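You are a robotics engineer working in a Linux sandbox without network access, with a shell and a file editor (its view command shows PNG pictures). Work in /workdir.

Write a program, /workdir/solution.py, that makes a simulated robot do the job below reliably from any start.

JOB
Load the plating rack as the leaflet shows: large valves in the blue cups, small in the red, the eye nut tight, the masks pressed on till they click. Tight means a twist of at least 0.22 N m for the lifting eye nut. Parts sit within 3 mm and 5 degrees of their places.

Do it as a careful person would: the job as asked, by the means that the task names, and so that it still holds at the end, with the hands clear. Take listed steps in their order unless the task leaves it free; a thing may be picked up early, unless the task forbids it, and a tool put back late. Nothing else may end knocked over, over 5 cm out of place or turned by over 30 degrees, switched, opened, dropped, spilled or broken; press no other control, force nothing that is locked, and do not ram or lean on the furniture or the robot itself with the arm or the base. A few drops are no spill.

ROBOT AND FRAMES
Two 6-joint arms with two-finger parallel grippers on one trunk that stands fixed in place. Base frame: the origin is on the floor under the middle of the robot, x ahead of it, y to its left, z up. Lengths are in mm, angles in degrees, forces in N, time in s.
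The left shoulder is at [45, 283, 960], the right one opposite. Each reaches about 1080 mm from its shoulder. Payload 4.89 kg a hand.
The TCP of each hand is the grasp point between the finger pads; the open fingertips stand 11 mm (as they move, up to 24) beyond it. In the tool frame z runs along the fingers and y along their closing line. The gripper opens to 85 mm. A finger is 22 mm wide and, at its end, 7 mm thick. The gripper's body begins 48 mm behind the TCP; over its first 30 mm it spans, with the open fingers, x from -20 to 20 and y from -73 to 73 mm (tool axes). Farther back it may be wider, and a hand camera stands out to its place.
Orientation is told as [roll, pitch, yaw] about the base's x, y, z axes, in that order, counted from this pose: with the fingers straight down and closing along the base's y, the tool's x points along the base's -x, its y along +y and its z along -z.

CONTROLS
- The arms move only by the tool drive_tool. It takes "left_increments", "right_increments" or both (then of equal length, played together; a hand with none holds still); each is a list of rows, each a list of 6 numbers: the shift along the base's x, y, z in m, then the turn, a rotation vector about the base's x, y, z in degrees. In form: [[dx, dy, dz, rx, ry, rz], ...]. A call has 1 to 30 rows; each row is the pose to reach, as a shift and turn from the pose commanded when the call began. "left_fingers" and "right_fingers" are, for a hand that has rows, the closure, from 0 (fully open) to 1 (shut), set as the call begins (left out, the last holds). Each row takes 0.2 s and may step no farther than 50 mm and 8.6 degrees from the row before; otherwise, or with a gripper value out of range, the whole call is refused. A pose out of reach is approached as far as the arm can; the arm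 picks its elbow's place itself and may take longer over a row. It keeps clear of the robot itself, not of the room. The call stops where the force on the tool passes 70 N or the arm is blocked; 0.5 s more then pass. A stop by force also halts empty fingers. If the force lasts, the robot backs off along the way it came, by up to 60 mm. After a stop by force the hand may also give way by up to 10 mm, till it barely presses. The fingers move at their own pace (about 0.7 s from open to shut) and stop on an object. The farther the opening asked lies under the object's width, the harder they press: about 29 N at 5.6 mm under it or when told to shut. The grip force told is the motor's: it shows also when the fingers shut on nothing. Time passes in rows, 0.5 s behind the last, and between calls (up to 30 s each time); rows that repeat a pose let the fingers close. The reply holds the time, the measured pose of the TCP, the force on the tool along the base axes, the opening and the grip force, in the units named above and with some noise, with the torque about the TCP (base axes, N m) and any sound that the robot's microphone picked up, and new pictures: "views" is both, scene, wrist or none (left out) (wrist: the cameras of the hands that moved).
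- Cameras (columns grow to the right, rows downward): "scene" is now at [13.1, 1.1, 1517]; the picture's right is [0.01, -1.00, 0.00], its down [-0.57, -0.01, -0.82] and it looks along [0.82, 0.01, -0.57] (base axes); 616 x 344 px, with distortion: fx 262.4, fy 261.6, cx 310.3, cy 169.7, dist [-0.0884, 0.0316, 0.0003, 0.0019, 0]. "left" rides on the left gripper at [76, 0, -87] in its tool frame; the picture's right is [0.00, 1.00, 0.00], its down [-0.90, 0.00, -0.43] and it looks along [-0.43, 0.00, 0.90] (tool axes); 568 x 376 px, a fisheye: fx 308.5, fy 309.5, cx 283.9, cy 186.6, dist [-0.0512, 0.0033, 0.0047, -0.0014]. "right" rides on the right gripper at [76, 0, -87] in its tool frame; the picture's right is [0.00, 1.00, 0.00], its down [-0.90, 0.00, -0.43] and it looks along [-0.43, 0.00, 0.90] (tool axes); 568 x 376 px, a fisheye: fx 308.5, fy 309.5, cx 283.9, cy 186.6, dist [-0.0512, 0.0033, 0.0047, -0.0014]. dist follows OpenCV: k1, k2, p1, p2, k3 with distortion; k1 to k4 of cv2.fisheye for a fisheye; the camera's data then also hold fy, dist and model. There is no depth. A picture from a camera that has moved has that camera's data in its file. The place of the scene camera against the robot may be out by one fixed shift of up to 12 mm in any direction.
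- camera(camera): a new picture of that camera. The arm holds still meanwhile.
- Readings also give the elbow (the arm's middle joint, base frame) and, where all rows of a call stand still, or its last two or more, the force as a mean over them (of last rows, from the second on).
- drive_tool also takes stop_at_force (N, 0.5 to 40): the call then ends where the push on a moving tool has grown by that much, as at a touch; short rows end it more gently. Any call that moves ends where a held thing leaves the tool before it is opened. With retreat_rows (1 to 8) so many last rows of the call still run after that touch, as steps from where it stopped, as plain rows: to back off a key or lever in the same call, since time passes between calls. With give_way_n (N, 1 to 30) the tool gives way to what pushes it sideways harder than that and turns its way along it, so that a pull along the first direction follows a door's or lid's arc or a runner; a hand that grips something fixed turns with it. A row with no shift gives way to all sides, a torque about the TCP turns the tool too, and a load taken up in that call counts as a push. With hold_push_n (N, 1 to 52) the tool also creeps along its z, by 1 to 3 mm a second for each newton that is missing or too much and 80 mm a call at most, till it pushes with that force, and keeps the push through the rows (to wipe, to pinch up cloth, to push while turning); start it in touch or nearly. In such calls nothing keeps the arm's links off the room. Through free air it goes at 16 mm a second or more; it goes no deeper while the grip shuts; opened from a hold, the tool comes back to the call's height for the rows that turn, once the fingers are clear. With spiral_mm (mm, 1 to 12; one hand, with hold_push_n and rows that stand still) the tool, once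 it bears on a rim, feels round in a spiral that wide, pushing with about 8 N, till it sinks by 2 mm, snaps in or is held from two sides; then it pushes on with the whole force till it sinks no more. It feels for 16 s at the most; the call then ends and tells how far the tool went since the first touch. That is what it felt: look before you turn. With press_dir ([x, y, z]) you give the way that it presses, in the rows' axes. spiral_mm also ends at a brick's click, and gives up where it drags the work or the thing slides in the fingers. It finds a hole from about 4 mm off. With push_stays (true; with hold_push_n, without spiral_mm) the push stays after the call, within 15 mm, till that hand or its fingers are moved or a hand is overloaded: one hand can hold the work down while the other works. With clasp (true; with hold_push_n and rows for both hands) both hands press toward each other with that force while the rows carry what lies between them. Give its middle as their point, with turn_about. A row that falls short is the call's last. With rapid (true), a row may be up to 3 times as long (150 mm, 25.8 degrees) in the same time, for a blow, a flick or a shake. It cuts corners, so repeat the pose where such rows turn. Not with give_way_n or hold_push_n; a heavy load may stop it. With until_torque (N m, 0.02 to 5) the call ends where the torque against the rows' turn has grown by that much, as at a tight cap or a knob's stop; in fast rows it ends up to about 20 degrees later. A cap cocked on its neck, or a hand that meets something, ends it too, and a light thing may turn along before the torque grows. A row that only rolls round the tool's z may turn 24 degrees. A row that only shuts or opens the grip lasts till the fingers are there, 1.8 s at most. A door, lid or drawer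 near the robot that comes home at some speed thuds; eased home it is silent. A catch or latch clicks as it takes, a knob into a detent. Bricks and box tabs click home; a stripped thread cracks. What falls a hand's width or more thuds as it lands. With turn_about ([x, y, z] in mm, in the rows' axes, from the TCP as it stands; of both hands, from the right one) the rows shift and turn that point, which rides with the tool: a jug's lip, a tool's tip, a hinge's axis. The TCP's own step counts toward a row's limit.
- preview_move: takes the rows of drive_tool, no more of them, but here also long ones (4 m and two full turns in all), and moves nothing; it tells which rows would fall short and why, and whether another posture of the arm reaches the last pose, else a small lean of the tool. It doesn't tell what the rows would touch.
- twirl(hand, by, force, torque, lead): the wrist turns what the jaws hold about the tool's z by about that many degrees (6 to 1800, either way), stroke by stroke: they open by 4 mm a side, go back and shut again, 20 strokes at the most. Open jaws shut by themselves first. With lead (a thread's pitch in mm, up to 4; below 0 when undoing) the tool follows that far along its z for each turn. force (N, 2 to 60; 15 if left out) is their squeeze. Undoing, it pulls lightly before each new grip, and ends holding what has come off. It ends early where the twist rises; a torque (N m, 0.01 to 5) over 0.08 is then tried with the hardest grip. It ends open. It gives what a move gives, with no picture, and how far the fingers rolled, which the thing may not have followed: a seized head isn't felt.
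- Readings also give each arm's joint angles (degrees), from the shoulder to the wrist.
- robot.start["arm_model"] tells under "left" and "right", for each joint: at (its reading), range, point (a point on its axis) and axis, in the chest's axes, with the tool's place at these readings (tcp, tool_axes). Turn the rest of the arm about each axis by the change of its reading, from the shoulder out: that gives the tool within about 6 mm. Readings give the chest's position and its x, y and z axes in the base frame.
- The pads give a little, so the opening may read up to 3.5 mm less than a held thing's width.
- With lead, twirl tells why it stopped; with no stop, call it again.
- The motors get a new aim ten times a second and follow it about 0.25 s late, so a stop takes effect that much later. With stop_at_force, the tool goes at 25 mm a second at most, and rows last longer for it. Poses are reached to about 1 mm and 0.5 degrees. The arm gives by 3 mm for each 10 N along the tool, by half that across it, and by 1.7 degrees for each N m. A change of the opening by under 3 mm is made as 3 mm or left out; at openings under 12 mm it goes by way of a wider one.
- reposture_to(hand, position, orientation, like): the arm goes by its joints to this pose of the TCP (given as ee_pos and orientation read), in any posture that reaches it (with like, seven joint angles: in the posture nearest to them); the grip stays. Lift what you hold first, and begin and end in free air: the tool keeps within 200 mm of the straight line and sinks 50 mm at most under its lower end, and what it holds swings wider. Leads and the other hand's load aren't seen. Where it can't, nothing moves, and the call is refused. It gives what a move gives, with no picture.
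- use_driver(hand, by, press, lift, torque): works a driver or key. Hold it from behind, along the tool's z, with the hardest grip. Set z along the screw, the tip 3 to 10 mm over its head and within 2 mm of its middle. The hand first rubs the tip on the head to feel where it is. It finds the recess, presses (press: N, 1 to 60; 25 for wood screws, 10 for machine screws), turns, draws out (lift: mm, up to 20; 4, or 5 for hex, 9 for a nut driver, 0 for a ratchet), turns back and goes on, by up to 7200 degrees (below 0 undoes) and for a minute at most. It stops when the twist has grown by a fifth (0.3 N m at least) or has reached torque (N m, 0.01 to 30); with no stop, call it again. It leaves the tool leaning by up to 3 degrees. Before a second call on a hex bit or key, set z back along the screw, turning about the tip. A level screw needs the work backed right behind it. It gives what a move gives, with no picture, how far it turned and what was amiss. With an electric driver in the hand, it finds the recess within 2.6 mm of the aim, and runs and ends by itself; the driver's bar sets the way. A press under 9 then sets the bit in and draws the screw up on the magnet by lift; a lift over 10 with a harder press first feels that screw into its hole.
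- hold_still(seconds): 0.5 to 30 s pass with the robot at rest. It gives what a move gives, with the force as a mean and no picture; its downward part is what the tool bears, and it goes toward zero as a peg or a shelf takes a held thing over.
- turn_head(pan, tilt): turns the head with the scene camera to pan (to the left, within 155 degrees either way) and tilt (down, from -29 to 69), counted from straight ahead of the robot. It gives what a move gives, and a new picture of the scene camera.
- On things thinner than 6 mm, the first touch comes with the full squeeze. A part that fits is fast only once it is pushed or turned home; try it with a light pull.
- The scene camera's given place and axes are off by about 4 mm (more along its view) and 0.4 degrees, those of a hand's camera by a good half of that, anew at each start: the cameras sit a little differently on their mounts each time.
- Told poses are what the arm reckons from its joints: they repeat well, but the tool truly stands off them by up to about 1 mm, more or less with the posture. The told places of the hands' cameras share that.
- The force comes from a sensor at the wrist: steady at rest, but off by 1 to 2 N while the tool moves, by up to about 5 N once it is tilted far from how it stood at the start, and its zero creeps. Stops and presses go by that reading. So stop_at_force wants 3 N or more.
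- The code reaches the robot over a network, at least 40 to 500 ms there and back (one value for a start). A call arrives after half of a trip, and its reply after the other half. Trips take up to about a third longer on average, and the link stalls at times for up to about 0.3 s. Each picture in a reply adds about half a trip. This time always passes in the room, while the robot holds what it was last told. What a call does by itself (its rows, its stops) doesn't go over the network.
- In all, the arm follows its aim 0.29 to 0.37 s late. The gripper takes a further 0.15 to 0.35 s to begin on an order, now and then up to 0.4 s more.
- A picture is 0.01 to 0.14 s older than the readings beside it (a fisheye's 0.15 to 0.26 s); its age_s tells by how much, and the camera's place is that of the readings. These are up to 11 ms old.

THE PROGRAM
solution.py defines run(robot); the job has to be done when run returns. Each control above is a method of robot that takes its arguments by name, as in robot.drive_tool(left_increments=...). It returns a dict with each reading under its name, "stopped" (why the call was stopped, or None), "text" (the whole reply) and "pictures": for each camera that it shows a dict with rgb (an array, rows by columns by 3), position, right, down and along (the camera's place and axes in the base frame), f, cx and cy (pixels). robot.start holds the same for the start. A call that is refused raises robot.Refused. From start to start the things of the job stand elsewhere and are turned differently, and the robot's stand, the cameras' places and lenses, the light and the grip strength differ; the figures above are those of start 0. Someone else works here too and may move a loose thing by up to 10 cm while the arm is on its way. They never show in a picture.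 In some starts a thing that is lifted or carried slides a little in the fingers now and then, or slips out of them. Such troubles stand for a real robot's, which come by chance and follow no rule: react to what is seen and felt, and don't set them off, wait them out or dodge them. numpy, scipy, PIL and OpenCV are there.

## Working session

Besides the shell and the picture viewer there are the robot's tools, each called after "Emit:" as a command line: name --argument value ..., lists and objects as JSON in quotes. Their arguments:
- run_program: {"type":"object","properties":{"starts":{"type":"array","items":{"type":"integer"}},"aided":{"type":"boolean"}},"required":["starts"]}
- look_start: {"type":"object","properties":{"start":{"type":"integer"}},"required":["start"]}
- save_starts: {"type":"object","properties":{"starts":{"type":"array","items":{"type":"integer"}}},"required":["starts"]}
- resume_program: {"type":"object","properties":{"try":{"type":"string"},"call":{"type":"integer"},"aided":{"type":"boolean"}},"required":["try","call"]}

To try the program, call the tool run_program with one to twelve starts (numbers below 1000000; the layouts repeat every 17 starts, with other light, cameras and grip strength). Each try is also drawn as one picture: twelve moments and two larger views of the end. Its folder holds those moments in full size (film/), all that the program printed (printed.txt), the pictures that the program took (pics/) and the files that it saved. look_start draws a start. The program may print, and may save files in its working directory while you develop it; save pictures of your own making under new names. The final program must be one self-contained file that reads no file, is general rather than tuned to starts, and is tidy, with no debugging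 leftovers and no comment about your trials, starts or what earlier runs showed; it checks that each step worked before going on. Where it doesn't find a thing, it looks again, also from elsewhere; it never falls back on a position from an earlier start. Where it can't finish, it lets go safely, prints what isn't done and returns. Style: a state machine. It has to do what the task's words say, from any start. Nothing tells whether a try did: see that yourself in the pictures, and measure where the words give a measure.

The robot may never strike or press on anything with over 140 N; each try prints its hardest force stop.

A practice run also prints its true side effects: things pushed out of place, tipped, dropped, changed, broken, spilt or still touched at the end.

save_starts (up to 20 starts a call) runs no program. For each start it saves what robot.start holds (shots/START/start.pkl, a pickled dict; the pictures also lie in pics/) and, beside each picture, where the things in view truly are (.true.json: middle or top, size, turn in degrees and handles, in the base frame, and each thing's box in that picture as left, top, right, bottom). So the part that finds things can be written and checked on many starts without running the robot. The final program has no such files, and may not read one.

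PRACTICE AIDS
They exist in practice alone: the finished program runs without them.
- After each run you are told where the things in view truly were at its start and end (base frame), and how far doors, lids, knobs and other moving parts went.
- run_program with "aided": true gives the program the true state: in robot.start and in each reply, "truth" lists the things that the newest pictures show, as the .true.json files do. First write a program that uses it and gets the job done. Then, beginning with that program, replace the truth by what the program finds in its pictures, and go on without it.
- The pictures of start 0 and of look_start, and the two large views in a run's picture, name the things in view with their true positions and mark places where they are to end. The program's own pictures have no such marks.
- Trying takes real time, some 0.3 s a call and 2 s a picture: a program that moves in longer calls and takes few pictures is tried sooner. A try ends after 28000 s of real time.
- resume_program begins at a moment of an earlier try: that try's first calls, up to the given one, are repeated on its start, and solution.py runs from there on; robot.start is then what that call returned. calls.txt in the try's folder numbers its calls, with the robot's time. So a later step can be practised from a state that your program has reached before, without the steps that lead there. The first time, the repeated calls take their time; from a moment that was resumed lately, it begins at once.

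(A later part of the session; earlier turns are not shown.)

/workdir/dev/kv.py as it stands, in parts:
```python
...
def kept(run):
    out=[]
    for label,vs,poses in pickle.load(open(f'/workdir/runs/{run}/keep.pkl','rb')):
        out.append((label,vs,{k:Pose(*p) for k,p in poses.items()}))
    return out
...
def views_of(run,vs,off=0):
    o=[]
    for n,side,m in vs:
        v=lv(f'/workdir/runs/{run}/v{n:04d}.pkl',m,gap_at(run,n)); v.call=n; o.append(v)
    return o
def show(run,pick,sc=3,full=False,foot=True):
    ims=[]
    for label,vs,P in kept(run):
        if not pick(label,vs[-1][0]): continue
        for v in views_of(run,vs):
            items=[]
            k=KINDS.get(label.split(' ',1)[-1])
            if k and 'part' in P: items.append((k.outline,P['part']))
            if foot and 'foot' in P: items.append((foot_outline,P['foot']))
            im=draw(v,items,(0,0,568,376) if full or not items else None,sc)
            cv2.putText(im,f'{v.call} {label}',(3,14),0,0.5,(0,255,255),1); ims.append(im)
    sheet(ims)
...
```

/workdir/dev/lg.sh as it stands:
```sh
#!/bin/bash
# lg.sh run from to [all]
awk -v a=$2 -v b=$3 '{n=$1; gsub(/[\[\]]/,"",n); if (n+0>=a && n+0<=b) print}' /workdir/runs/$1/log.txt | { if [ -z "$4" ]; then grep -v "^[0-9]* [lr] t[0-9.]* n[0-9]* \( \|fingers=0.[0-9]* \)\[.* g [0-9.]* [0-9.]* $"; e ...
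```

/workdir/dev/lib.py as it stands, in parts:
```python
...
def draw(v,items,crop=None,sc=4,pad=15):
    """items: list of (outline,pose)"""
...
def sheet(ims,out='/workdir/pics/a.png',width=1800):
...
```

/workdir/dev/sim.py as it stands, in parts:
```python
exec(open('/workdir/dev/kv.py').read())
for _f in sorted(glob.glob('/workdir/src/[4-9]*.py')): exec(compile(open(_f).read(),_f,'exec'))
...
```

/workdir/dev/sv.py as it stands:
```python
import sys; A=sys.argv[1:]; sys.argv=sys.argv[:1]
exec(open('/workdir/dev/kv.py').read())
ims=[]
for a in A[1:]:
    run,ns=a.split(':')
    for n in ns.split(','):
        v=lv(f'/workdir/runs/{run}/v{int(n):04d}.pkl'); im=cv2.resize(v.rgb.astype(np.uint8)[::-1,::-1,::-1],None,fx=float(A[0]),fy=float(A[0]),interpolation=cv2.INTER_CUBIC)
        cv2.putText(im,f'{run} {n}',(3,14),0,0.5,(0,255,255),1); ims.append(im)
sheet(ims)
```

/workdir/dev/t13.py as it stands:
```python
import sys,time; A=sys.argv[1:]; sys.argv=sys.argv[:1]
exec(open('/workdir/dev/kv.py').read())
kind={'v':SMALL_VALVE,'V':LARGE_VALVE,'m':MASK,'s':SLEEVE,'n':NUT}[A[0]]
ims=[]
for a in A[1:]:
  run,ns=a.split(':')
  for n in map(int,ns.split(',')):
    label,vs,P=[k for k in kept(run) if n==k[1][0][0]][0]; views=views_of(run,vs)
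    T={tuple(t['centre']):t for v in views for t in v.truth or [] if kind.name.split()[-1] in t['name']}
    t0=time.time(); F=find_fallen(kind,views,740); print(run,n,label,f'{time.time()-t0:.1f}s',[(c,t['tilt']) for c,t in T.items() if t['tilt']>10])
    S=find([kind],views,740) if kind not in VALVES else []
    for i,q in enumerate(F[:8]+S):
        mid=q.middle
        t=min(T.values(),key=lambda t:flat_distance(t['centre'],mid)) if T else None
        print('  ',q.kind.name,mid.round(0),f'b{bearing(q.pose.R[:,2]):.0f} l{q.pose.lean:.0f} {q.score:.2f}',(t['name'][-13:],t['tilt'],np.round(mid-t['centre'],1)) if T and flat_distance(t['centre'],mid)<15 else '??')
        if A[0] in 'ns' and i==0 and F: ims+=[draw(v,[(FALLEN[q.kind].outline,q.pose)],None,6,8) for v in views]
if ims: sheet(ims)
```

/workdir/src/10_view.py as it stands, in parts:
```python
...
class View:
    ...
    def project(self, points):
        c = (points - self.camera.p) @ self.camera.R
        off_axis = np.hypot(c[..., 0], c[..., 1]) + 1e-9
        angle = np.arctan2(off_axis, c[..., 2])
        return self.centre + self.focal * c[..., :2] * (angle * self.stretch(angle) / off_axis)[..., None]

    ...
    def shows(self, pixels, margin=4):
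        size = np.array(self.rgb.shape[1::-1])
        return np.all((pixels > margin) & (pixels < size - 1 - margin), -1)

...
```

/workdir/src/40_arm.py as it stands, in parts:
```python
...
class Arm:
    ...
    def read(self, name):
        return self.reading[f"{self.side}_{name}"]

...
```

```bash
cd /workdir; for r in 020_start9 020_start5; do echo == $r; grep -E "DROP|STOOD|TROUBLE|pinch|close fallen|leant|aside|set down" runs/$r/log.txt | sed 's/  */ /g; s/\[ /[/g; s/ \]/]/g; s/tip mask/m/g' | cut -c1-175; done
```

```text
== 020_start9
 [15] set down over [0.3 0.3 -0.85] [0. -0.3 -15.7]
 [64] DROP mask at 21.5 <[834.74 -273.9 749.] y0.0 l0.0> [('m', [865.0, -276.0, 760.0], 180)]
 [98] NOT STOOD
 [112] DROP eye nut at -0.2 <[995.96 -346.69 741.] y-21.9 l0.0> [('m', [865.0, -276.0, 760.0], 180)]
 [133] close fallen eye nut [1021.28 -393.45 749.67] -76.52 104.42 0.63 None
 [133] pinch (81, (31, 35), 20, -57, 20, 0) (81, (31, 35), 20, 123, 20, 0) (82, (31, 35), 20, -57, 25, 0)
 [138] pinch over [0.5 0.07 -0.03] [0. -0.3 0.3]
 [140] aside <[675. -280. 754.5] y135.1 l102.8> <[693.74 -297.95 767.04] y135.1 l158.6> 100
 [146] set down over [0.56 0.05 0.56] [-1.1 -0.2 0.3]
 [160] close fallen eye nut [695. -295.26 749.49] -64.77 103.53 0.63 None
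 [160] pinch (15, (31, 35), 0, -65, 50, 0) (18, (31, 35), 0, -65, 55, 0) (35, (31, 35), 0, -65, 0, 0)
 [165] pinch over [0.34 -0.26 -0.07] [-1.2 2.2 -1.6]
 [167] aside <[675. -280. 741.] y-0.1 l0.0> <[655.47 -279.76 777.97] y-179.9 l126.8> 120
 [173] set down over [-0.67 -0.04 -1.67] [-3. 1.6 -2.2]
 [177] STOOD <[675. -280. 741.] y-0.1 l0.0> 0.87 None
 [192] DROP sleeve at -0.2 <[871.18 -338.64 741.] y0.0 l0.0> [('cer sleeve', [925.0, -308.0, 751.0], 90), ('m', [865.0, -276.0, 760.0], 180)]
 [213] close fallen sleeve [925.1 -307.14 752.35] 29.42 90.8 0.83 TRUE [925.0, -308.0, 751.0] z[737.0, 765.0] y-61.0 t90
 [213] pinch (35, (35, 22), 0, 29, 0, 0) (36, (35, 22), 0, 29, 5, 0) (36, (35, 22), 0, 29, 5, 0)
 [218] pinch over [0.07 -0.01 0.34] [-0.2 -0.3 -0.4]
 [220] aside <[675. -420. 752.] y-45.0 l90.0> <[699.69 -444.54 767.03] y135.0 l179.3> 90
 [226] set down over [0.41 0.14 0.47] [0.3 -0.1 0.6]
 [240] close fallen sleeve [695.9 -438.63 751.61] -45.24 88.18 0.82 TRUE [696.0, -440.0, 751.0] z[737.0, 765.0] y-135.0 t90
 [240] pinch (10, (35, 22), 0, -45, 35, 0) (12, (35, 22), 0, -45, 40, 0) (14, (35, 22), 0, -45, 45, 0)
 [245] pinch over [-0.35 0.46 -0.81] [-0.6 1.4 -1.1]
 [247] aside <[675. -420. 741.] y-0.2 l0.0> <[659.11 -419.86 782.93] y179.7 l127.0> 120
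 [253] set down over [-0.31 0.36 -0.93] [-2.5 0.4 -3.]
 [257] STOOD <[675. -420. 741.] y-0.2 l0.0> 0.66 TRUE [675.0, -420.0, 769.0] z[740.0, 798.0] y-108.0 t0
 [271] DROP mask at -0.2 <[838.99 -205.04 749.] y0.0 l0.0> [('m', [865.0, -276.0, 760.0], 180)]
 [293] NOT STOOD
 [309] DROP eye nut at 90.7 <[674.03 -278.92 741.] y-6.1 l0.0> [('m', [865.0, -276.0, 760.0], 180)]
 [330] close fallen eye nut [802.07 -209.21 750.03] -106.3 104.71 0.59 None
 [330] pinch (38, (6, 23), 0, -106, 0, 0) (38, (6, 23), 0, 74, 0, 0) (39, (6, 23), 0, -106, 5, 0)
 [335] pinch over [0.27 -0.44 0.92] [-0.3 0.1 2.3]
 [337] aside <[675. -280. 754.5] y134.9 l102.8> <[678.93 -283.29 772.3] y135.0 l178.0> 110
 [343] set down over [0.17 -0.11 1.2] [0.7 0.8 -0.1]
 [357] close fallen eye nut [692.72 -296.48 749.47] -44.01 104.38 0.67 None
 [357] pinch (15, (31, 35), 0, -44, 50, 0) (18, (31, 35), 0, -44, 55, 0) (35, (31, 35), 0, -44, 0, 0)
 [362] pinch over [0.39 0.07 -0.16] [0.1 1.6 -1.3]
 [364] aside <[675. -280. 741.] y-0.1 l0.0> <[655.37 -279.65 777.68] y-179.9 l125.7> 120
 [370] set down over [0.03 -0.45 -1.38] [-2.2 1.3 -2.9]
 [374] STOOD <[675. -280. 741.] y-0.1 l0.0> 0.83 None
 [389] DROP mask at 35.5 <[834.14 -154.25 749.] y0.0 l0.0> [('m', [791.0, -114.0, 747.0], 90), ('m', [865.0, -276.0, 760.0], 180)]
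 [410] close fallen mask [791.2 -112.77 747.15] 152.02 91.53 0.77 TRUE [791.0, -114.0, 747.0] z[739.0, 754.0] y-118.0 t90
 [410] pinch (10, (17.5, 13), 0, -28, 35, 0) (35, (17.5, 13), 0, -28, 0, 0) (36, (17.5, 13), 0, -28, 5, 0)
 [415] pinch over [-0.02 -0.33 0.06] [-0.9 0. -0.7]
 [417] aside <[675. -490. 741.] y179.6 l0.0> <[695.99 -490.41 764.95] y179.7 l123.4> 110
 [423] set down over [-0.29 0.01 -0.25] [0.4 0.4 0.1]
 [427] STOOD <[675. -490. 741.] y179.6 l0.0> 0.78 TRUE [674.0, -490.0, 751.0] z[740.0, 763.0] y-81.0 t0
 [442] DROP mask at -0.2 <[840.94 -240.84 749.] y0.0 l0.0> [('m', [903.0, -259.0, 747.0], 90), ('m', [866.0, -277.0, 760.0], 180)]
 [463] close fallen mask [903.15 -258.11 747.42] -90.25 90.52 0.85 TRUE [903.0, -259.0, 747.0] z[738.0, 755.0] y-1.0 t90
 [463] pinch (42, (11.5, 23.0), 0, 0, 5, 0) (54, (11.5, 23.0), 0, 0, 10, 0) (61, (8, 13), 0, -90, 15, 0)
 [468] pinch over [0.55 0.31 -0.22] [0.5 0.4 -0.8]
 [470] aside <[625. -350. 747.5] y-29.9 l90.0> <[634.33 -355.88 766.17] y-120.0 l174.9> 100
 [476] set down over [0.17 -0.02 -0.27] [-0.4 0.2 -0.7]
 [490] close fallen mask [635.47 -354.15 747.42] -30.97 83.86 0.79 TRUE [635.0, -355.0, 747.0] z[738.0, 756.0] y60.0 t90
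 [490] pinch (35, (17.5, 13), 0, -31, 0, 0) (36, (17.5, 13), 0, -31, 5, 0) (36, (17.5, 13), 0, -31, 5, 0)
 [495] pinch over [-0.38 -0.08 -0.58] [0.6 0.3 0.4]
 [497] aside <[625. -350. 747.5] y-45.2 l90.0> <[638.31 -363.77 765.57] y135.0 l173.7> 100
 [503] set down over [0.29 -0.33 0.63] [1.6 0.5 0.6]
 [517] close fallen mask [631.93 -356.8 747.64] -45.68 87.16 0.85 TRUE [632.0, -358.0, 747.0] z[738.0, 756.0] y44.0 t90
 [517] pinch (14, (17.5, 13), 0, 134, 30, 0) (35, (17.5, 13), 0, 134, 0, 0) (35, (17.5, 13), 0, -46, 0, 0)
 [522] pinch over [0.09 -0.32 -0.06] [1. 1. -0.7]
 [524] aside <[675. -350. 741.] y179.6 l0.0> <[695.62 -349.97 765.96] y-179.7 l123.0> 110
 [530] set down over [-0.12 0.17 -0.96] [-0.3 0.9 0.7]
 [534] STOOD <[675. -350. 741.] y179.6 l0.0> 0.79 TRUE [674.0, -350.0, 751.0] z[740.0, 763.0] y-34.0 t0
== 020_start5
 [15] set down over [-0.1 -0.1 0.89] [1.1 0.7 -13.4]
 [63] DROP mask at -0.3 <[846.04 -179.11 749.] y0.0 l0.0> [('m', [889.0, -247.0, 754.0], 90), ('m', [824.0, -255.0, 755.0], 90)]
 [84] close fallen mask [823.05 -255.57 756.13] -121.68 89.5 0.85 TRUE [824.0, -255.0, 755.0] z[745.0, 764.0] y-32.0 t90
 [84] pinch (51, (17.5, 13), 0, 58, 35, 1) (52, (17.5, 13), 0, -122, 40, 1) (52, (17.5, 13), 0, 58, 40, 1)
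 [94] aside <[675. -280. 741.] y49.9 l0.0> <[675.04 -280.06 774.3] y180.0 l179.9> 110
 [100] set down over [0.36 0.26 0.] [-0.5 0.1 0.8]
 [114] close fallen mask [822.9 -255.54 756.7] -121.66 90.37 0.83 TRUE [824.0, -255.0, 755.0] z[745.0, 764.0] y-32.0 t90
 [114] pinch (11, (17.5, 13), 0, 58, 35, 0) (13, (17.5, 13), 0, 58, 40, 0) (14, (17.5, 13), 0, -122, 45, 0)
 [119] pinch over [0.42 0.5 3.29] [-3.4 2. -0.4]
 [132] close fallen mask [823.02 -255.57 756.4] -121.8 89.46 0.87 TRUE [824.0, -255.0, 755.0] z[745.0, 764.0] y-32.0 t90
 [132] pinch (54, (8, 13), 0, -122, 5, 0) (54, (8, 13), 0, 58, 5, 0) (55, (8, 13), 0, -122, 10, 0)
 [137] pinch over [0.26 -0.05 -0.15] [-0.9 0.2 0.1]
 [139] aside <[675. -350. 747.5] y-45.3 l90.0> <[681.57 -356.29 766.83] y135.0 l174.5> 100
 [145] set down over [0.23 0.39 0.77] [-0.8 0. 0.3]
 [159] close fallen mask [679.52 -360.32 747.14] -45.76 86.14 0.85 TRUE [680.0, -360.0, 747.0] z[738.0, 755.0] y45.0 t90
 [159] pinch (9, (17.5, 13), 0, 134, 30, 0) (10, (17.5, 13), 0, 134, 35, 0) (12, (17.5, 13), 0, -46, 40, 0)
 [164] pinch over [-0.08 0. 0.04] [-1.3 -0.5 -1.]
 [166] aside <[675. -350. 741.] y-180.0 l0.0> <[695.71 -349.94 765.85] y179.9 l124.1> 110
 [172] set down over [-0.51 0.14 -0.15] [1.1 -0.8 0.3]
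 [176] STOOD <[675. -350. 741.] y-180.0 l0.0> 0.67 TRUE [675.0, -351.0, 751.0] z[740.0, 763.0] y-99.0 t0
 [191] DROP eye nut at -0.5 <[909.74 -360.61 741.] y141.8 l0.0> [('m', [889.0, -247.0, 754.0], 90)]
 [265] NOT STOOD
 [280] DROP sleeve at 107.0 <[1027.42 -304.02 741.] y0.0 l0.0> [('cer sleeve', [957.0, -258.0, 751.0], 90), ('m', [889.0, -247.0, 754.0], 90)]
 [301] close fallen sleeve [956.44 -257.31 751.84] 113.02 89.42 0.81 TRUE [957.0, -258.0, 751.0] z[735.0, 767.0] y-157.0 t90
 [301] pinch (50, (35, 22), 0, 113, 35, 1) (50, (35, 22), 0, -67, 35, 1) (52, (35, 22), 0, 113, 40, 1)
 [311] aside <[675. -490. 741.] y17.8 l0.0> <[675.34 -490.17 775.8] y179.9 l160.1> 110
 [317] set down over [-0.14 -0.53 -0.1] [-1.1 1.9 0.8]
 [331] close fallen sleeve [956.44 -257.45 751.96] 113.21 89.33 0.83 TRUE [957.0, -258.0, 751.0] z[735.0, 767.0] y-157.0 t90
 [331] pinch (10, (35, 22), 0, 113, 35, 0) (10, (35, 22), 0, -67, 35, 0) (12, (35, 22), 0, 113, 40, 0)
 [333] TROUBLE the arm fell short of its aim
 [345] close fallen sleeve [956.44 -257.43 751.88] -67.15 89.93 0.82 TRUE [957.0, -258.0, 751.0] z[735.0, 767.0] y-157.0 t90
 [345] pinch (38, (22, 22), 0, -67, 0, 0) (38, (22, 22), 0, 113, 0, 0) (39, (22, 22), 0, -67, 5, 0)
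 [350] pinch over [-0.22 -0.22 -0.17] [-0.7 0.3 0.5]
 [352] aside <[675. -210. 752.] y30.1 l90.0> <[694.4 -199.15 766.53] y-150.0 l179.4> 90
 [358] set down over [-0.2 -0.25 -0.13] [-1.2 0.2 0.8]
 [372] close fallen sleeve [702.85 -203.41 751.5] -150.16 89.5 0.79 TRUE [704.0, -204.0, 751.0] z[740.0, 762.0] y120.0 t90
 [372] pinch (10, (35, 22), 0, 30, 35, 0) (14, (22, 22), 0, 30, 35, 0) (16, (47, 22), 0, 30, 35, 0)
 [377] pinch over [0.03 -0.02 0.23] [-1.9 1.5 0.4]
 [379] aside <[675. -210. 741.] y180.0 l0.0> <[692.09 -210.16 783.1] y-179.9 l125.4> 120
 [385] set down over [-0.19 -0.24 0.2] [1.1 -1.5 -1.]
 [389] STOOD <[675. -210. 741.] y180.0 l0.0> 0.83 TRUE [675.0, -211.0, 769.0] z[740.0, 798.0] y174.0 t180
 [405] DROP mask at -8.9 <[865.35 -232.53 749.] y0.0 l0.0> [('cer sleeve', [675.0, -211.0, 769.0], 180), ('m', [889.0, -247.0, 754.0], 90)]
 [426] close fallen mask [805.83 -128.88 747.44] 115.04 90.64 0.77 TRUE [828.0, -144.0, 759.0] z[748.0, 771.0] y-93.0 t0
 [426] pinch (10, (17.5, 13), 0, -65, 35, 0) (14, (17.5, 13), 0, 115, 45, 0) (35, (17.5, 13), 0, 115, 0, 0)
 [431] pinch over [-0.12 0.5 -0.52] [2. 0.9 1.8]
 [433] aside <[625. -280. 741.] y165.1 l0.0> <[644.85 -285.19 765.78] y164.9 l124.4> 110
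 [439] set down over [-0.05 0.39 -1.18] [0.6 -0.7 -1.3]
 [443] STOOD <[625. -280. 741.] y165.1 l0.0> 0.75 TRUE [625.0, -280.0, 751.0] z[740.0, 763.0] y-79.0 t0
 [458] DROP eye nut at -0.4 <[908.54 -355.25 741.] y137.6 l0.0> [('cer sleeve', [675.0, -211.0, 769.0], 180), ('m', [889.0, -247.0, 754.0], 90)]
 [479] close fallen eye nut [830.34 -481.57 750.48] 60.33 103.28 0.71 None
 [479] pinch (15, (31, 35), 0, 60, 50, 0) (16, (31, 35), 0, 60, 55, 0) (35, (31, 35), 0, 60, 0, 0)
 [481] TROUBLE the arm fell short of its aim
 [493] close fallen eye nut [830.32 -481.62 750.51] 60.34 103.51 0.71 None
 [493] pinch (38, (6, 23), 0, 60, 0, 0) (38, (6, 23), 0, -120, 0, 0) (39, (6, 23), 0, 60, 5, 0)
 [498] pinch over [0.16 -0.26 -0.7] [0.1 0.1 -0.1]
 [500] aside <[625. -350. 754.5] y60.3 l102.8> <[622.26 -354.73 770.69] y60.0 l179.1> 110
 [506] set down over [-0.36 -0.27 1.31] [0.3 0.3 0.5]
 [520] close fallen eye nut [610.58 -371.9 749.09] -119.89 105.19 0.64 None
 [520] pinch (35, (31, 35), 0, -120, 0, 0) (35, (31, 35), 0, 60, 0, 0) (36, (31, 35), 0, -120, 5, 0)
 [525] pinch over [0.47 0.05 0.61] [-0.1 0.2 0.2]
 [527] aside <[625. -350. 754.5] y60.2 l102.8> <[610.8 -375.78 764.2] y60.0 l177.6> 100
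 [533] set down over [-0.2 -0.62 -0.4] [0.2 0. 0.3]
 [547] close fallen eye nut [612.75 -370.96 749.24] -120.51 105.26 0.62 None
 [547] pinch (35, (31, 35), 0, -121, 0, 0) (35, (31, 35), 0, 59, 0, 0) (36, (31, 35), 0, -121, 5, 0)
 [552] pinch over [0.06 -0.13 -0.13] [0.3 0. -0.1]
 [554] aside <[625. -350. 754.5] y60.3 l102.8> <[610.44 -375.75 764.57] y60.0 l177.5> 100
 [560] set down over [0.46 -0.85 -0.07] [0.7 0. 0.]
 [574] close fallen eye nut [612.98 -371.16 749.42] -120.35 105.66 0.63 None
 [574] pinch (35, (31, 35), 0, -120, 0, 0) (35, (31, 35), 0, 60, 0, 0) (36, (31, 35), 0, -120, 5, 0)
 [579] pinch over [0. 0.17 0.04] [0. -0.4 -0.6]
 [581] aside <[625. -350. 754.5] y60.4 l102.8> <[610.67 -375.47 764.52] y60.0 l177.0> 100
 [587] set down over [0.03 -0.33 -0.22] [0.3 0.8 0.2]
```

```bash
cd /workdir && W=260 dev/lg.sh 020_start5 331 335 all | grep -v "^ \["; W=260 dev/lg.sh 020_start5 479 483 all| grep -v "^ \["; sed -n '333p;334p;481p;482p' runs/020_start5/calls.txt | cut -c1-200; grep "found mask" runs/020_start9/log.txt | grep -E "<\[ ?(86[0-9].[0-9 ]* -27|77[0-9])" | sed 's/  */ /g' | head -4; python dev/sv.py 1 020_start9:293,290,288,64
```

```text
332 r t657.9 n6 [951.5, -223.5, 941.4] [0.0, -10.1, 10.0] F [-0.7, 1.2, -0.1] Tz -0.05 g 85.2 0.1 
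333 r t660.1 n15 fingers=0.62 [950.5, -227.7, 940.6] [0.1, -3.4, 25.4] F [-0.9, 0.7, -0.2] Tz -0.01 g 31.6 0.0 
334 r t663.3 n11 fingers=0.0 [560.0, -398.9, 1040.4] [0.0, -0.1, 0.4] F [-0.9, 0.8, 0.2] Tz 0.0 g 84.8 0.0 
335 r t666.4 n11 fingers=0.0 [927.9, -271.3, 939.8] [-0.1, -9.8, 10.4] F [-1.3, 0.8, -0.4] Tz -0.03 g 84.8 0.0 
480 r t952.2 n6 [874.4, -455.1, 941.1] [-0.2, -0.3, -4.9] F [0.0, 0.3, -0.5] Tz -0.01 g 85.2 0.2 
481 r t954.6 n12 fingers=0.47 [851.9, -462.3, 940.2] [-0.3, 27.0, 30.8] F [1.7, -0.5, -0.2] Tz -0.1 g 45.2 0.2 
482 r t957.6 n9 fingers=0.0 [560.4, -399.5, 1039.9] [0.0, -0.1, 0.0] F [-0.2, 0.4, -0.8] Tz -0.01 g 85.2 0.1 
483 r t960.2 n8 fingers=0.0 [821.0, -464.1, 940.8] [-0.1, -0.1, -4.8] F [0.1, -0.4, 0.1] Tz -0.02 g 85.2 0.0 
333 660.1 s drive_tool
334 663.3 s drive_tool
481 954.6 s drive_tool
482 957.6 s drive_tool
 [68] found mask <[ 866.1 -274.79 749. ] y0.0 l0.0> 0.91 TRUE [865.0, -276.0, 760.0] z[748.0, 771.0] y-178.0 t180
 [116] found mask <[ 866.29 -274.68 749. ] y0.0 l0.0> 0.92 TRUE [865.0, -276.0, 760.0] z[748.0, 771.0] y-178.0 t180
 [196] found mask <[ 866.31 -274.81 749. ] y0.0 l0.0> 0.9 TRUE [865.0, -276.0, 760.0] z[748.0, 771.0] y-178.0 t180
 [275] found mask <[ 866.22 -274.8 749. ] y0.0 l0.0> 0.92 TRUE [865.0, -276.0, 760.0] z[748.0, 771.0] y-178.0 t180Traceback (most recent call last):
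  File "/workdir/dev/sv.py", line 7, in <module>
    v=lv(f'/workdir/runs/{run}/v{int(n):04d}.pkl'); im=cv2.resize(v.rgb.astype(np.uint8)[::-1,::-1,::-1],None,fx=float(A[0]),fy=float(A[0]),interpolation=cv2.INTER_CUBIC)
  File "<string>", line 8, in lv
FileNotFoundError: [Errno 2] No such file or directory: '/workdir/runs/020_start9/v0290.pkl'
```

```bash
cd /workdir && python - <<'E'
import sys; sys.argv=sys.argv[:1]
exec(open('/workdir/dev/kv.py').read())
ims=[]
for l,vs,P in kept('020_start9'):
    if (l=='survey' and vs[0][0] in (66,114)) or (l=='close mask' and vs[0][0] in range(250,440)):
        for v in views_of('020_start9',vs):
            px=v.project(np.array([865,-276,760.]))
            if v.shows(px,20):
                x,y=px.astype(int); im=draw(v,[],(max(x-45,0),max(y-45,0),x+45,y+45),3); cv2.putText(im,f'{v.call}',(3,14),0,0.5,(0,255,255),1); ims.append(im)
sheet(ims)
E
```

```text
(no output)
```

View /workdir/pics/a.png

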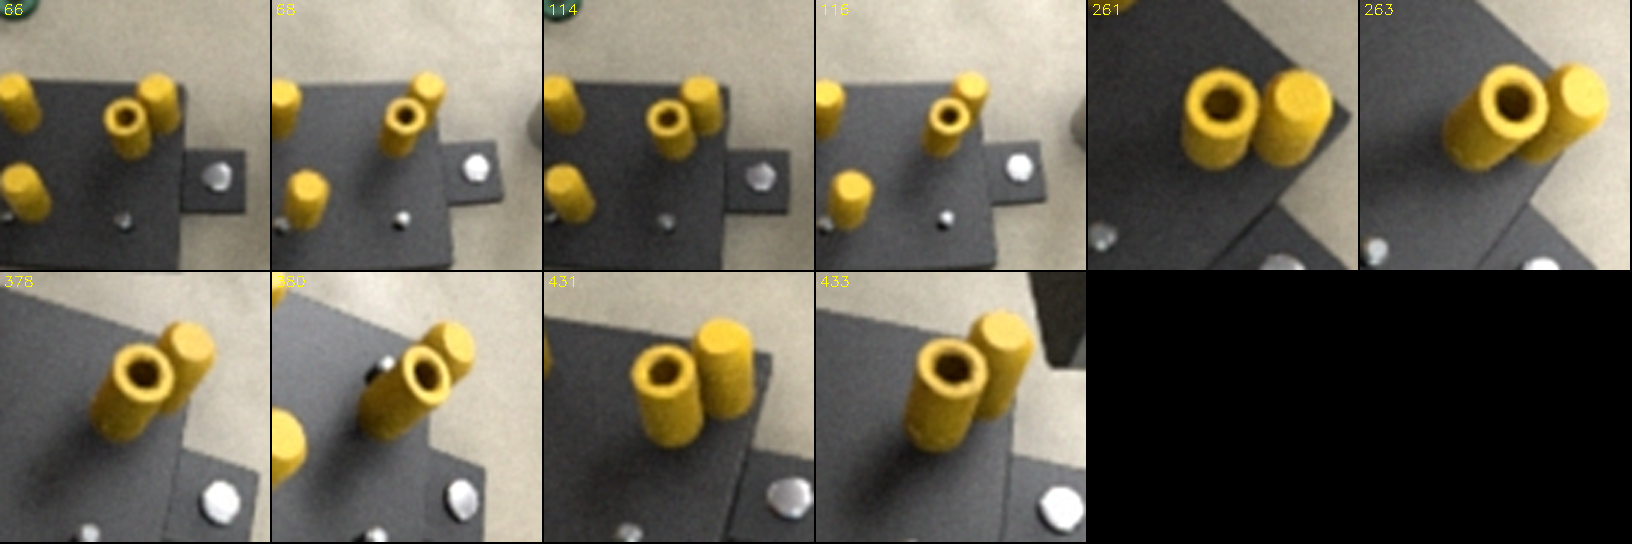

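```bash
cd /workdir && for r in 014_start6 016_start11 016_start13 016_start15 016_start16 018_start14; do echo == $r; grep -B3 -m1 "slipped" runs/$r/log.txt | sed 's/  */ /g' | cut -c1-200; done; grep "close fallen" runs/019_start9/log.txt | grep valve | sed 's/  */ /g' | cut -c1-150; python dev/t13.py v 018_start9:245,253,321,329,337,345 018_start14:253,261,269,335,343,351 | cut -c1-120 | grep -v "^018"
```

```text
== 014_start6
514 r t983.2 n5 [833.5, -274.9, 797.1] [0.0, 0.1, 10.6] F [-0.1, 0.3, -0.4] Tz 0.0 g 12.7 35.9 
 [514] STATE PLACE 13 wall 1564
515 r t985.2 n8 [833.0, -274.8, 924.7] [0.0, 0.0, 10.6] F [0.1, 0.4, -0.1] Tz -0.01 g 0.0 28.8 stopped in row 7 (right hand): the held thing left the tool; the comma
 [515] TROUBLE PLACE the part has slipped out of the fingers
== 016_start11
 [571] STATE PLACE 18 wall 1743
572 r t1033.2 n8 [880.2, -226.7, 939.5] [0.3, 0.0, 13.2] F [-1.2, 0.0, -1.3] Tz -0.01 g 12.9 39.7 
573 r t1035.1 n7 [766.0, -60.7, 939.9] [0.2, -0.2, -23.2] F [-1.1, 0.0, -0.4] Tz 0.0 g 0.0 30.4 stopped in row 6 (right hand): the held thing left the tool; the comma heard: thud
 [573] TROUBLE PLACE the part has slipped out of the fingers
== 016_start13
276 r t458.1 n5 [877.1, -341.9, 799.4] [-0.1, -0.1, 61.1] F [-0.5, 0.4, -1.0] Tz -0.01 g 8.1 34.5 
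 [276] STATE PLACE 10 wall 626
277 r t459.8 n7 [877.0, -341.5, 901.9] [-0.1, -0.1, 61.1] F [-0.4, 0.3, -0.4] Tz -0.01 g 0.0 27.7 stopped in row 6 (right hand): the held thing left the tool; the comma
 [277] TROUBLE PLACE the part has slipped out of the fingers
== 016_start15
455 r t892.4 n5 [868.0, -239.8, 797.0] [0.1, -0.4, -32.6] F [0.6, -1.1, -0.3] Tz -0.01 g 12.8 36.4 
 [455] STATE PLACE 14 wall 1567
456 r t894.6 n8 [867.7, -239.9, 938.6] [-0.1, -0.1, -32.6] F [-0.1, -0.7, 0.0] Tz -0.01 g 0.0 26.2 stopped in row 8 (right hand): the held thing left the tool; the comma heard: thud
 [456] TROUBLE PLACE the part has slipped out of the fingers
== 016_start16
170 l t315.4 n5 [876.5, 177.1, 860.6] [0.0, 0.0, -16.6] F [0.1, 0.1, -0.4] Tz -0.03 g 6.4 33.7 
 [170] STATE PLACE 5 wall 410
171 l t317.8 n7 [876.2, 176.8, 972.6] [0.0, 0.0, -16.6] F [0.0, -0.1, 0.3] Tz -0.02 g 0.0 27.1 stopped in row 7 (left hand): the held thing left the tool; the comman heard: thud
 [171] TROUBLE PLACE the part has slipped out of the fingers
== 018_start14
295 l t442.2 n1 fingers=1.0 [801.5, 282.2, 845.5] [-0.2, 0.2, -10.5] F [-0.1, 0.2, 0.0] Tz 0.01 g 6.3 32.1 
296 l t444.0 n5 [801.9, 282.0, 861.5] [-0.2, 0.2, -10.5] F [-0.1, -0.1, -1.4] Tz 0.0 g 6.3 31.6 
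297 l t445.5 n9 [801.7, 282.2, 946.3] [-0.2, 0.1, -10.5] F [0.1, 0.1, -0.6] Tz -0.01 g 0.0 25.3 stopped in row 5 (left hand): the held thing left the tool; the comman
 [297] TROUBLE the part has slipped out of the fingers
 [175] close fallen small valve [884.34 241.67 766.47] 18.77 81.31 0.45 TRUE [884.0, 243.0, 766.0] z[741.0, 792.0] y-72.0 t80
 [175] close fallen small valve [924.94 283.32 770.76] 71.41 71.39 0.32 TRUE [919.0, 269.0, 767.0] z[742.0, 792.0] y113.0 t84
 [205] close fallen small valve [883.96 241.82 767.38] 19.15 80.64 0.47 TRUE [884.0, 243.0, 766.0] z[741.0, 792.0] y-72.0 t80
 [205] close fallen small valve [862.91 229.93 749.19] 19.74 95.11 0.31 TRUE [884.0, 243.0, 766.0] z[741.0, 792.0] y-72.0 t80
 [235] close fallen large valve [893.94 279.74 754.69] 59.88 98.12 0.56 TRUE [894.0, 281.0, 755.0] z[728.0, 782.0] y-29.0 t98
 [235] close fallen small valve [859.24 277.14 750.39] 42.73 98.55 0.35 TRUE [859.0, 278.0, 753.0] z[732.0, 773.0] y90.0 t96
 [262] close fallen large valve [611.1 539.22 750.7 ] 103.54 99.33 0.53 TRUE [611.0, 540.0, 751.0] z[722.0, 779.0] y16.0 t98
   small valve [847. 169. 761.] b64 l109 0.55 ('exhaust valve', 106, array([-0.6, -1.6, -0.4]))
   small valve [ 940. -189.  759.] b-91 l106 0.43 ??
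   small valve [849. 193. 755.] b52 l96 0.43 ('exhaust valve', 106, array([ 3.2, -3.6, -6.1]))
   small valve [917. 376. 766.] b44 l81 0.33 ??
   small valve [894. 143. 759.] b-47 l98 0.32 ??
   small valve [847. 170. 762.] b65 l106 0.61 ('exhaust valve', 106, array([-1.1, -1.5,  0.7]))
   small valve [ 958. -348.  770.] b-73 l109 0.60 ??
   small valve [861. 212. 761.] b-120 l108 0.31 ??
   large valve [714. 239. 750.] b-174 l99 0.60 (' intake valve', 98, array([ 0.1, -1. , -1.2]))
   small valve [852. 168. 757.] b80 l91 0.40 ('exhaust valve', 106, array([ 4.3, -3.1, -3.9]))
   small valve [858. 201. 757.] b-95 l94 0.39 ('exhaust valve', 106, array([12.1,  4.1, -4.3]))
   small valve [822. 199. 766.] b103 l84 0.34 ??
   small valve [882. 222. 760.] b-147 l82 0.33 ??
   small valve [847. 170. 763.] b64 l107 0.60 ('exhaust valve', 106, array([-0.9, -1.1,  1.9]))
   small valve [887. 265. 750.] b27 l99 0.42 ('exhaust valve', 96, array([-0.8, -1.4, -3.5]))
   small valve [849. 193. 756.] b52 l97 0.41 ('exhaust valve', 106, array([ 3.3, -3.8, -5.5]))
   small valve [ 960. -372.  767.] b107 l74 0.34 ??
   small valve [847. 170. 762.] b66 l106 0.55 ('exhaust valve', 106, array([-0.8, -1. ,  1.3]))
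   small valve [888. 264. 749.] b26 l98 0.53 ('exhaust valve', 96, array([-0.4, -2.5, -3.6]))
   small valve [848. 194. 760.] b47 l108 0.48 ('exhaust valve', 106, array([ 1.6, -2.7, -1.1]))
   large valve [ 966. -381.  756.] b-71 l106 0.59 ??
   small valve [847. 194. 763.] b47 l107 0.41 ('exhaust valve', 106, array([ 1.4, -2.8,  1.5]))
   small valve [885. 265. 750.] b28 l101 0.40 ('exhaust valve', 96, array([-2.5, -1.1, -2.9]))
   small valve [845. 170. 766.] b73 l87 0.40 ('exhaust valve', 106, array([-2.6, -0.9,  4.8]))
   small valve [819.  87. 765.] b-87 l116 0.56 (' intake valve', 109, array([-3.1,  0.5,  5.1]))
   small valve [733.  32. 749.] b-109 l96 0.51 ('exhaust valve', 81, array([  5.3,  -1.9, -13.5]))
   small valve [899. 203. 760.] b-79 l114 0.44 ('exhaust valve', 96, array([-9.2, -0.4, 12.3]))
   small valve [ 977. -166.  751.] b-39 l93 0.37 ??
   small valve [882. 185. 766.] b-84 l114 0.36 ??
   small valve [729.  33. 754.] b-113 l89 0.58 ('exhaust valve', 81, array([ 1. , -0.7, -8.5]))
   large valve [901. 222. 766.] b-105 l80 0.44 ??
   small valve [823. 103. 764.] b-90 l117 0.37 ??
   small valve [819.  80. 766.] b86 l73 0.34 (' intake valve', 109, array([-2.9, -6.6,  5.9]))
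   small valve [779. 139. 757.] b168 l86 0.32 ??
   small valve [909. 204. 750.] b-93 l97 0.54 ('exhaust valve', 96, array([1. , 1.2, 1.8]))
   small valve [734.  44. 760.] b-114 l100 0.50 ('exhaust valve', 81, array([ 6. , 10.2, -2.4]))
   large valve [823.  88. 759.] b-92 l111 0.50 (' intake valve', 109, array([ 0.9,  1.3, -1.1]))
   small valve [722.  17. 770.] b64 l80 0.47 ??
   large valve [952. -99. 766.] b-82 l112 0.34 ??
   small valve [732.  33. 752.] b-108 l97 0.56 ('exhaust valve', 81, array([ 4.2, -0.8, -9.5]))
   small valve [905. 197. 752.] b72 l100 0.52 ('exhaust valve', 96, array([-3.2, -6.4,  3.9]))
   small valve [820.  89. 765.] b-108 l85 0.49 (' intake valve', 109, array([-2. ,  1.9,  4.6]))
   small valve [898. 165. 755.] b68 l105 0.37 ??
   small valve [729.  34. 759.] b-114 l84 0.63 ('exhaust valve', 81, array([ 0.8, -0.5, -3. ]))
   small valve [910. 206. 747.] b-93 l98 0.53 ('exhaust valve', 96, array([ 2.1,  2.6, -1.1]))
   small valve [718.  10. 764.] b66 l111 0.48 ??
   small valve [819.  80. 769.] b87 l75 0.31 (' intake valve', 109, array([-3.2, -7.1,  9.1]))
   small valve [909. 204. 749.] b-94 l96 0.55 ('exhaust valve', 96, array([0.7, 1. , 1. ]))
   small valve [730.  39. 750.] b-114 l99 0.52 ('exhaust valve', 81, array([  2.4,   4.9, -12.2]))
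   large valve [823.  89. 762.] b-92 l109 0.48 (' intake valve', 109, array([0.9, 1.6, 1.5]))
   large valve [721.  15. 767.] b66 l91 0.46 ??
```

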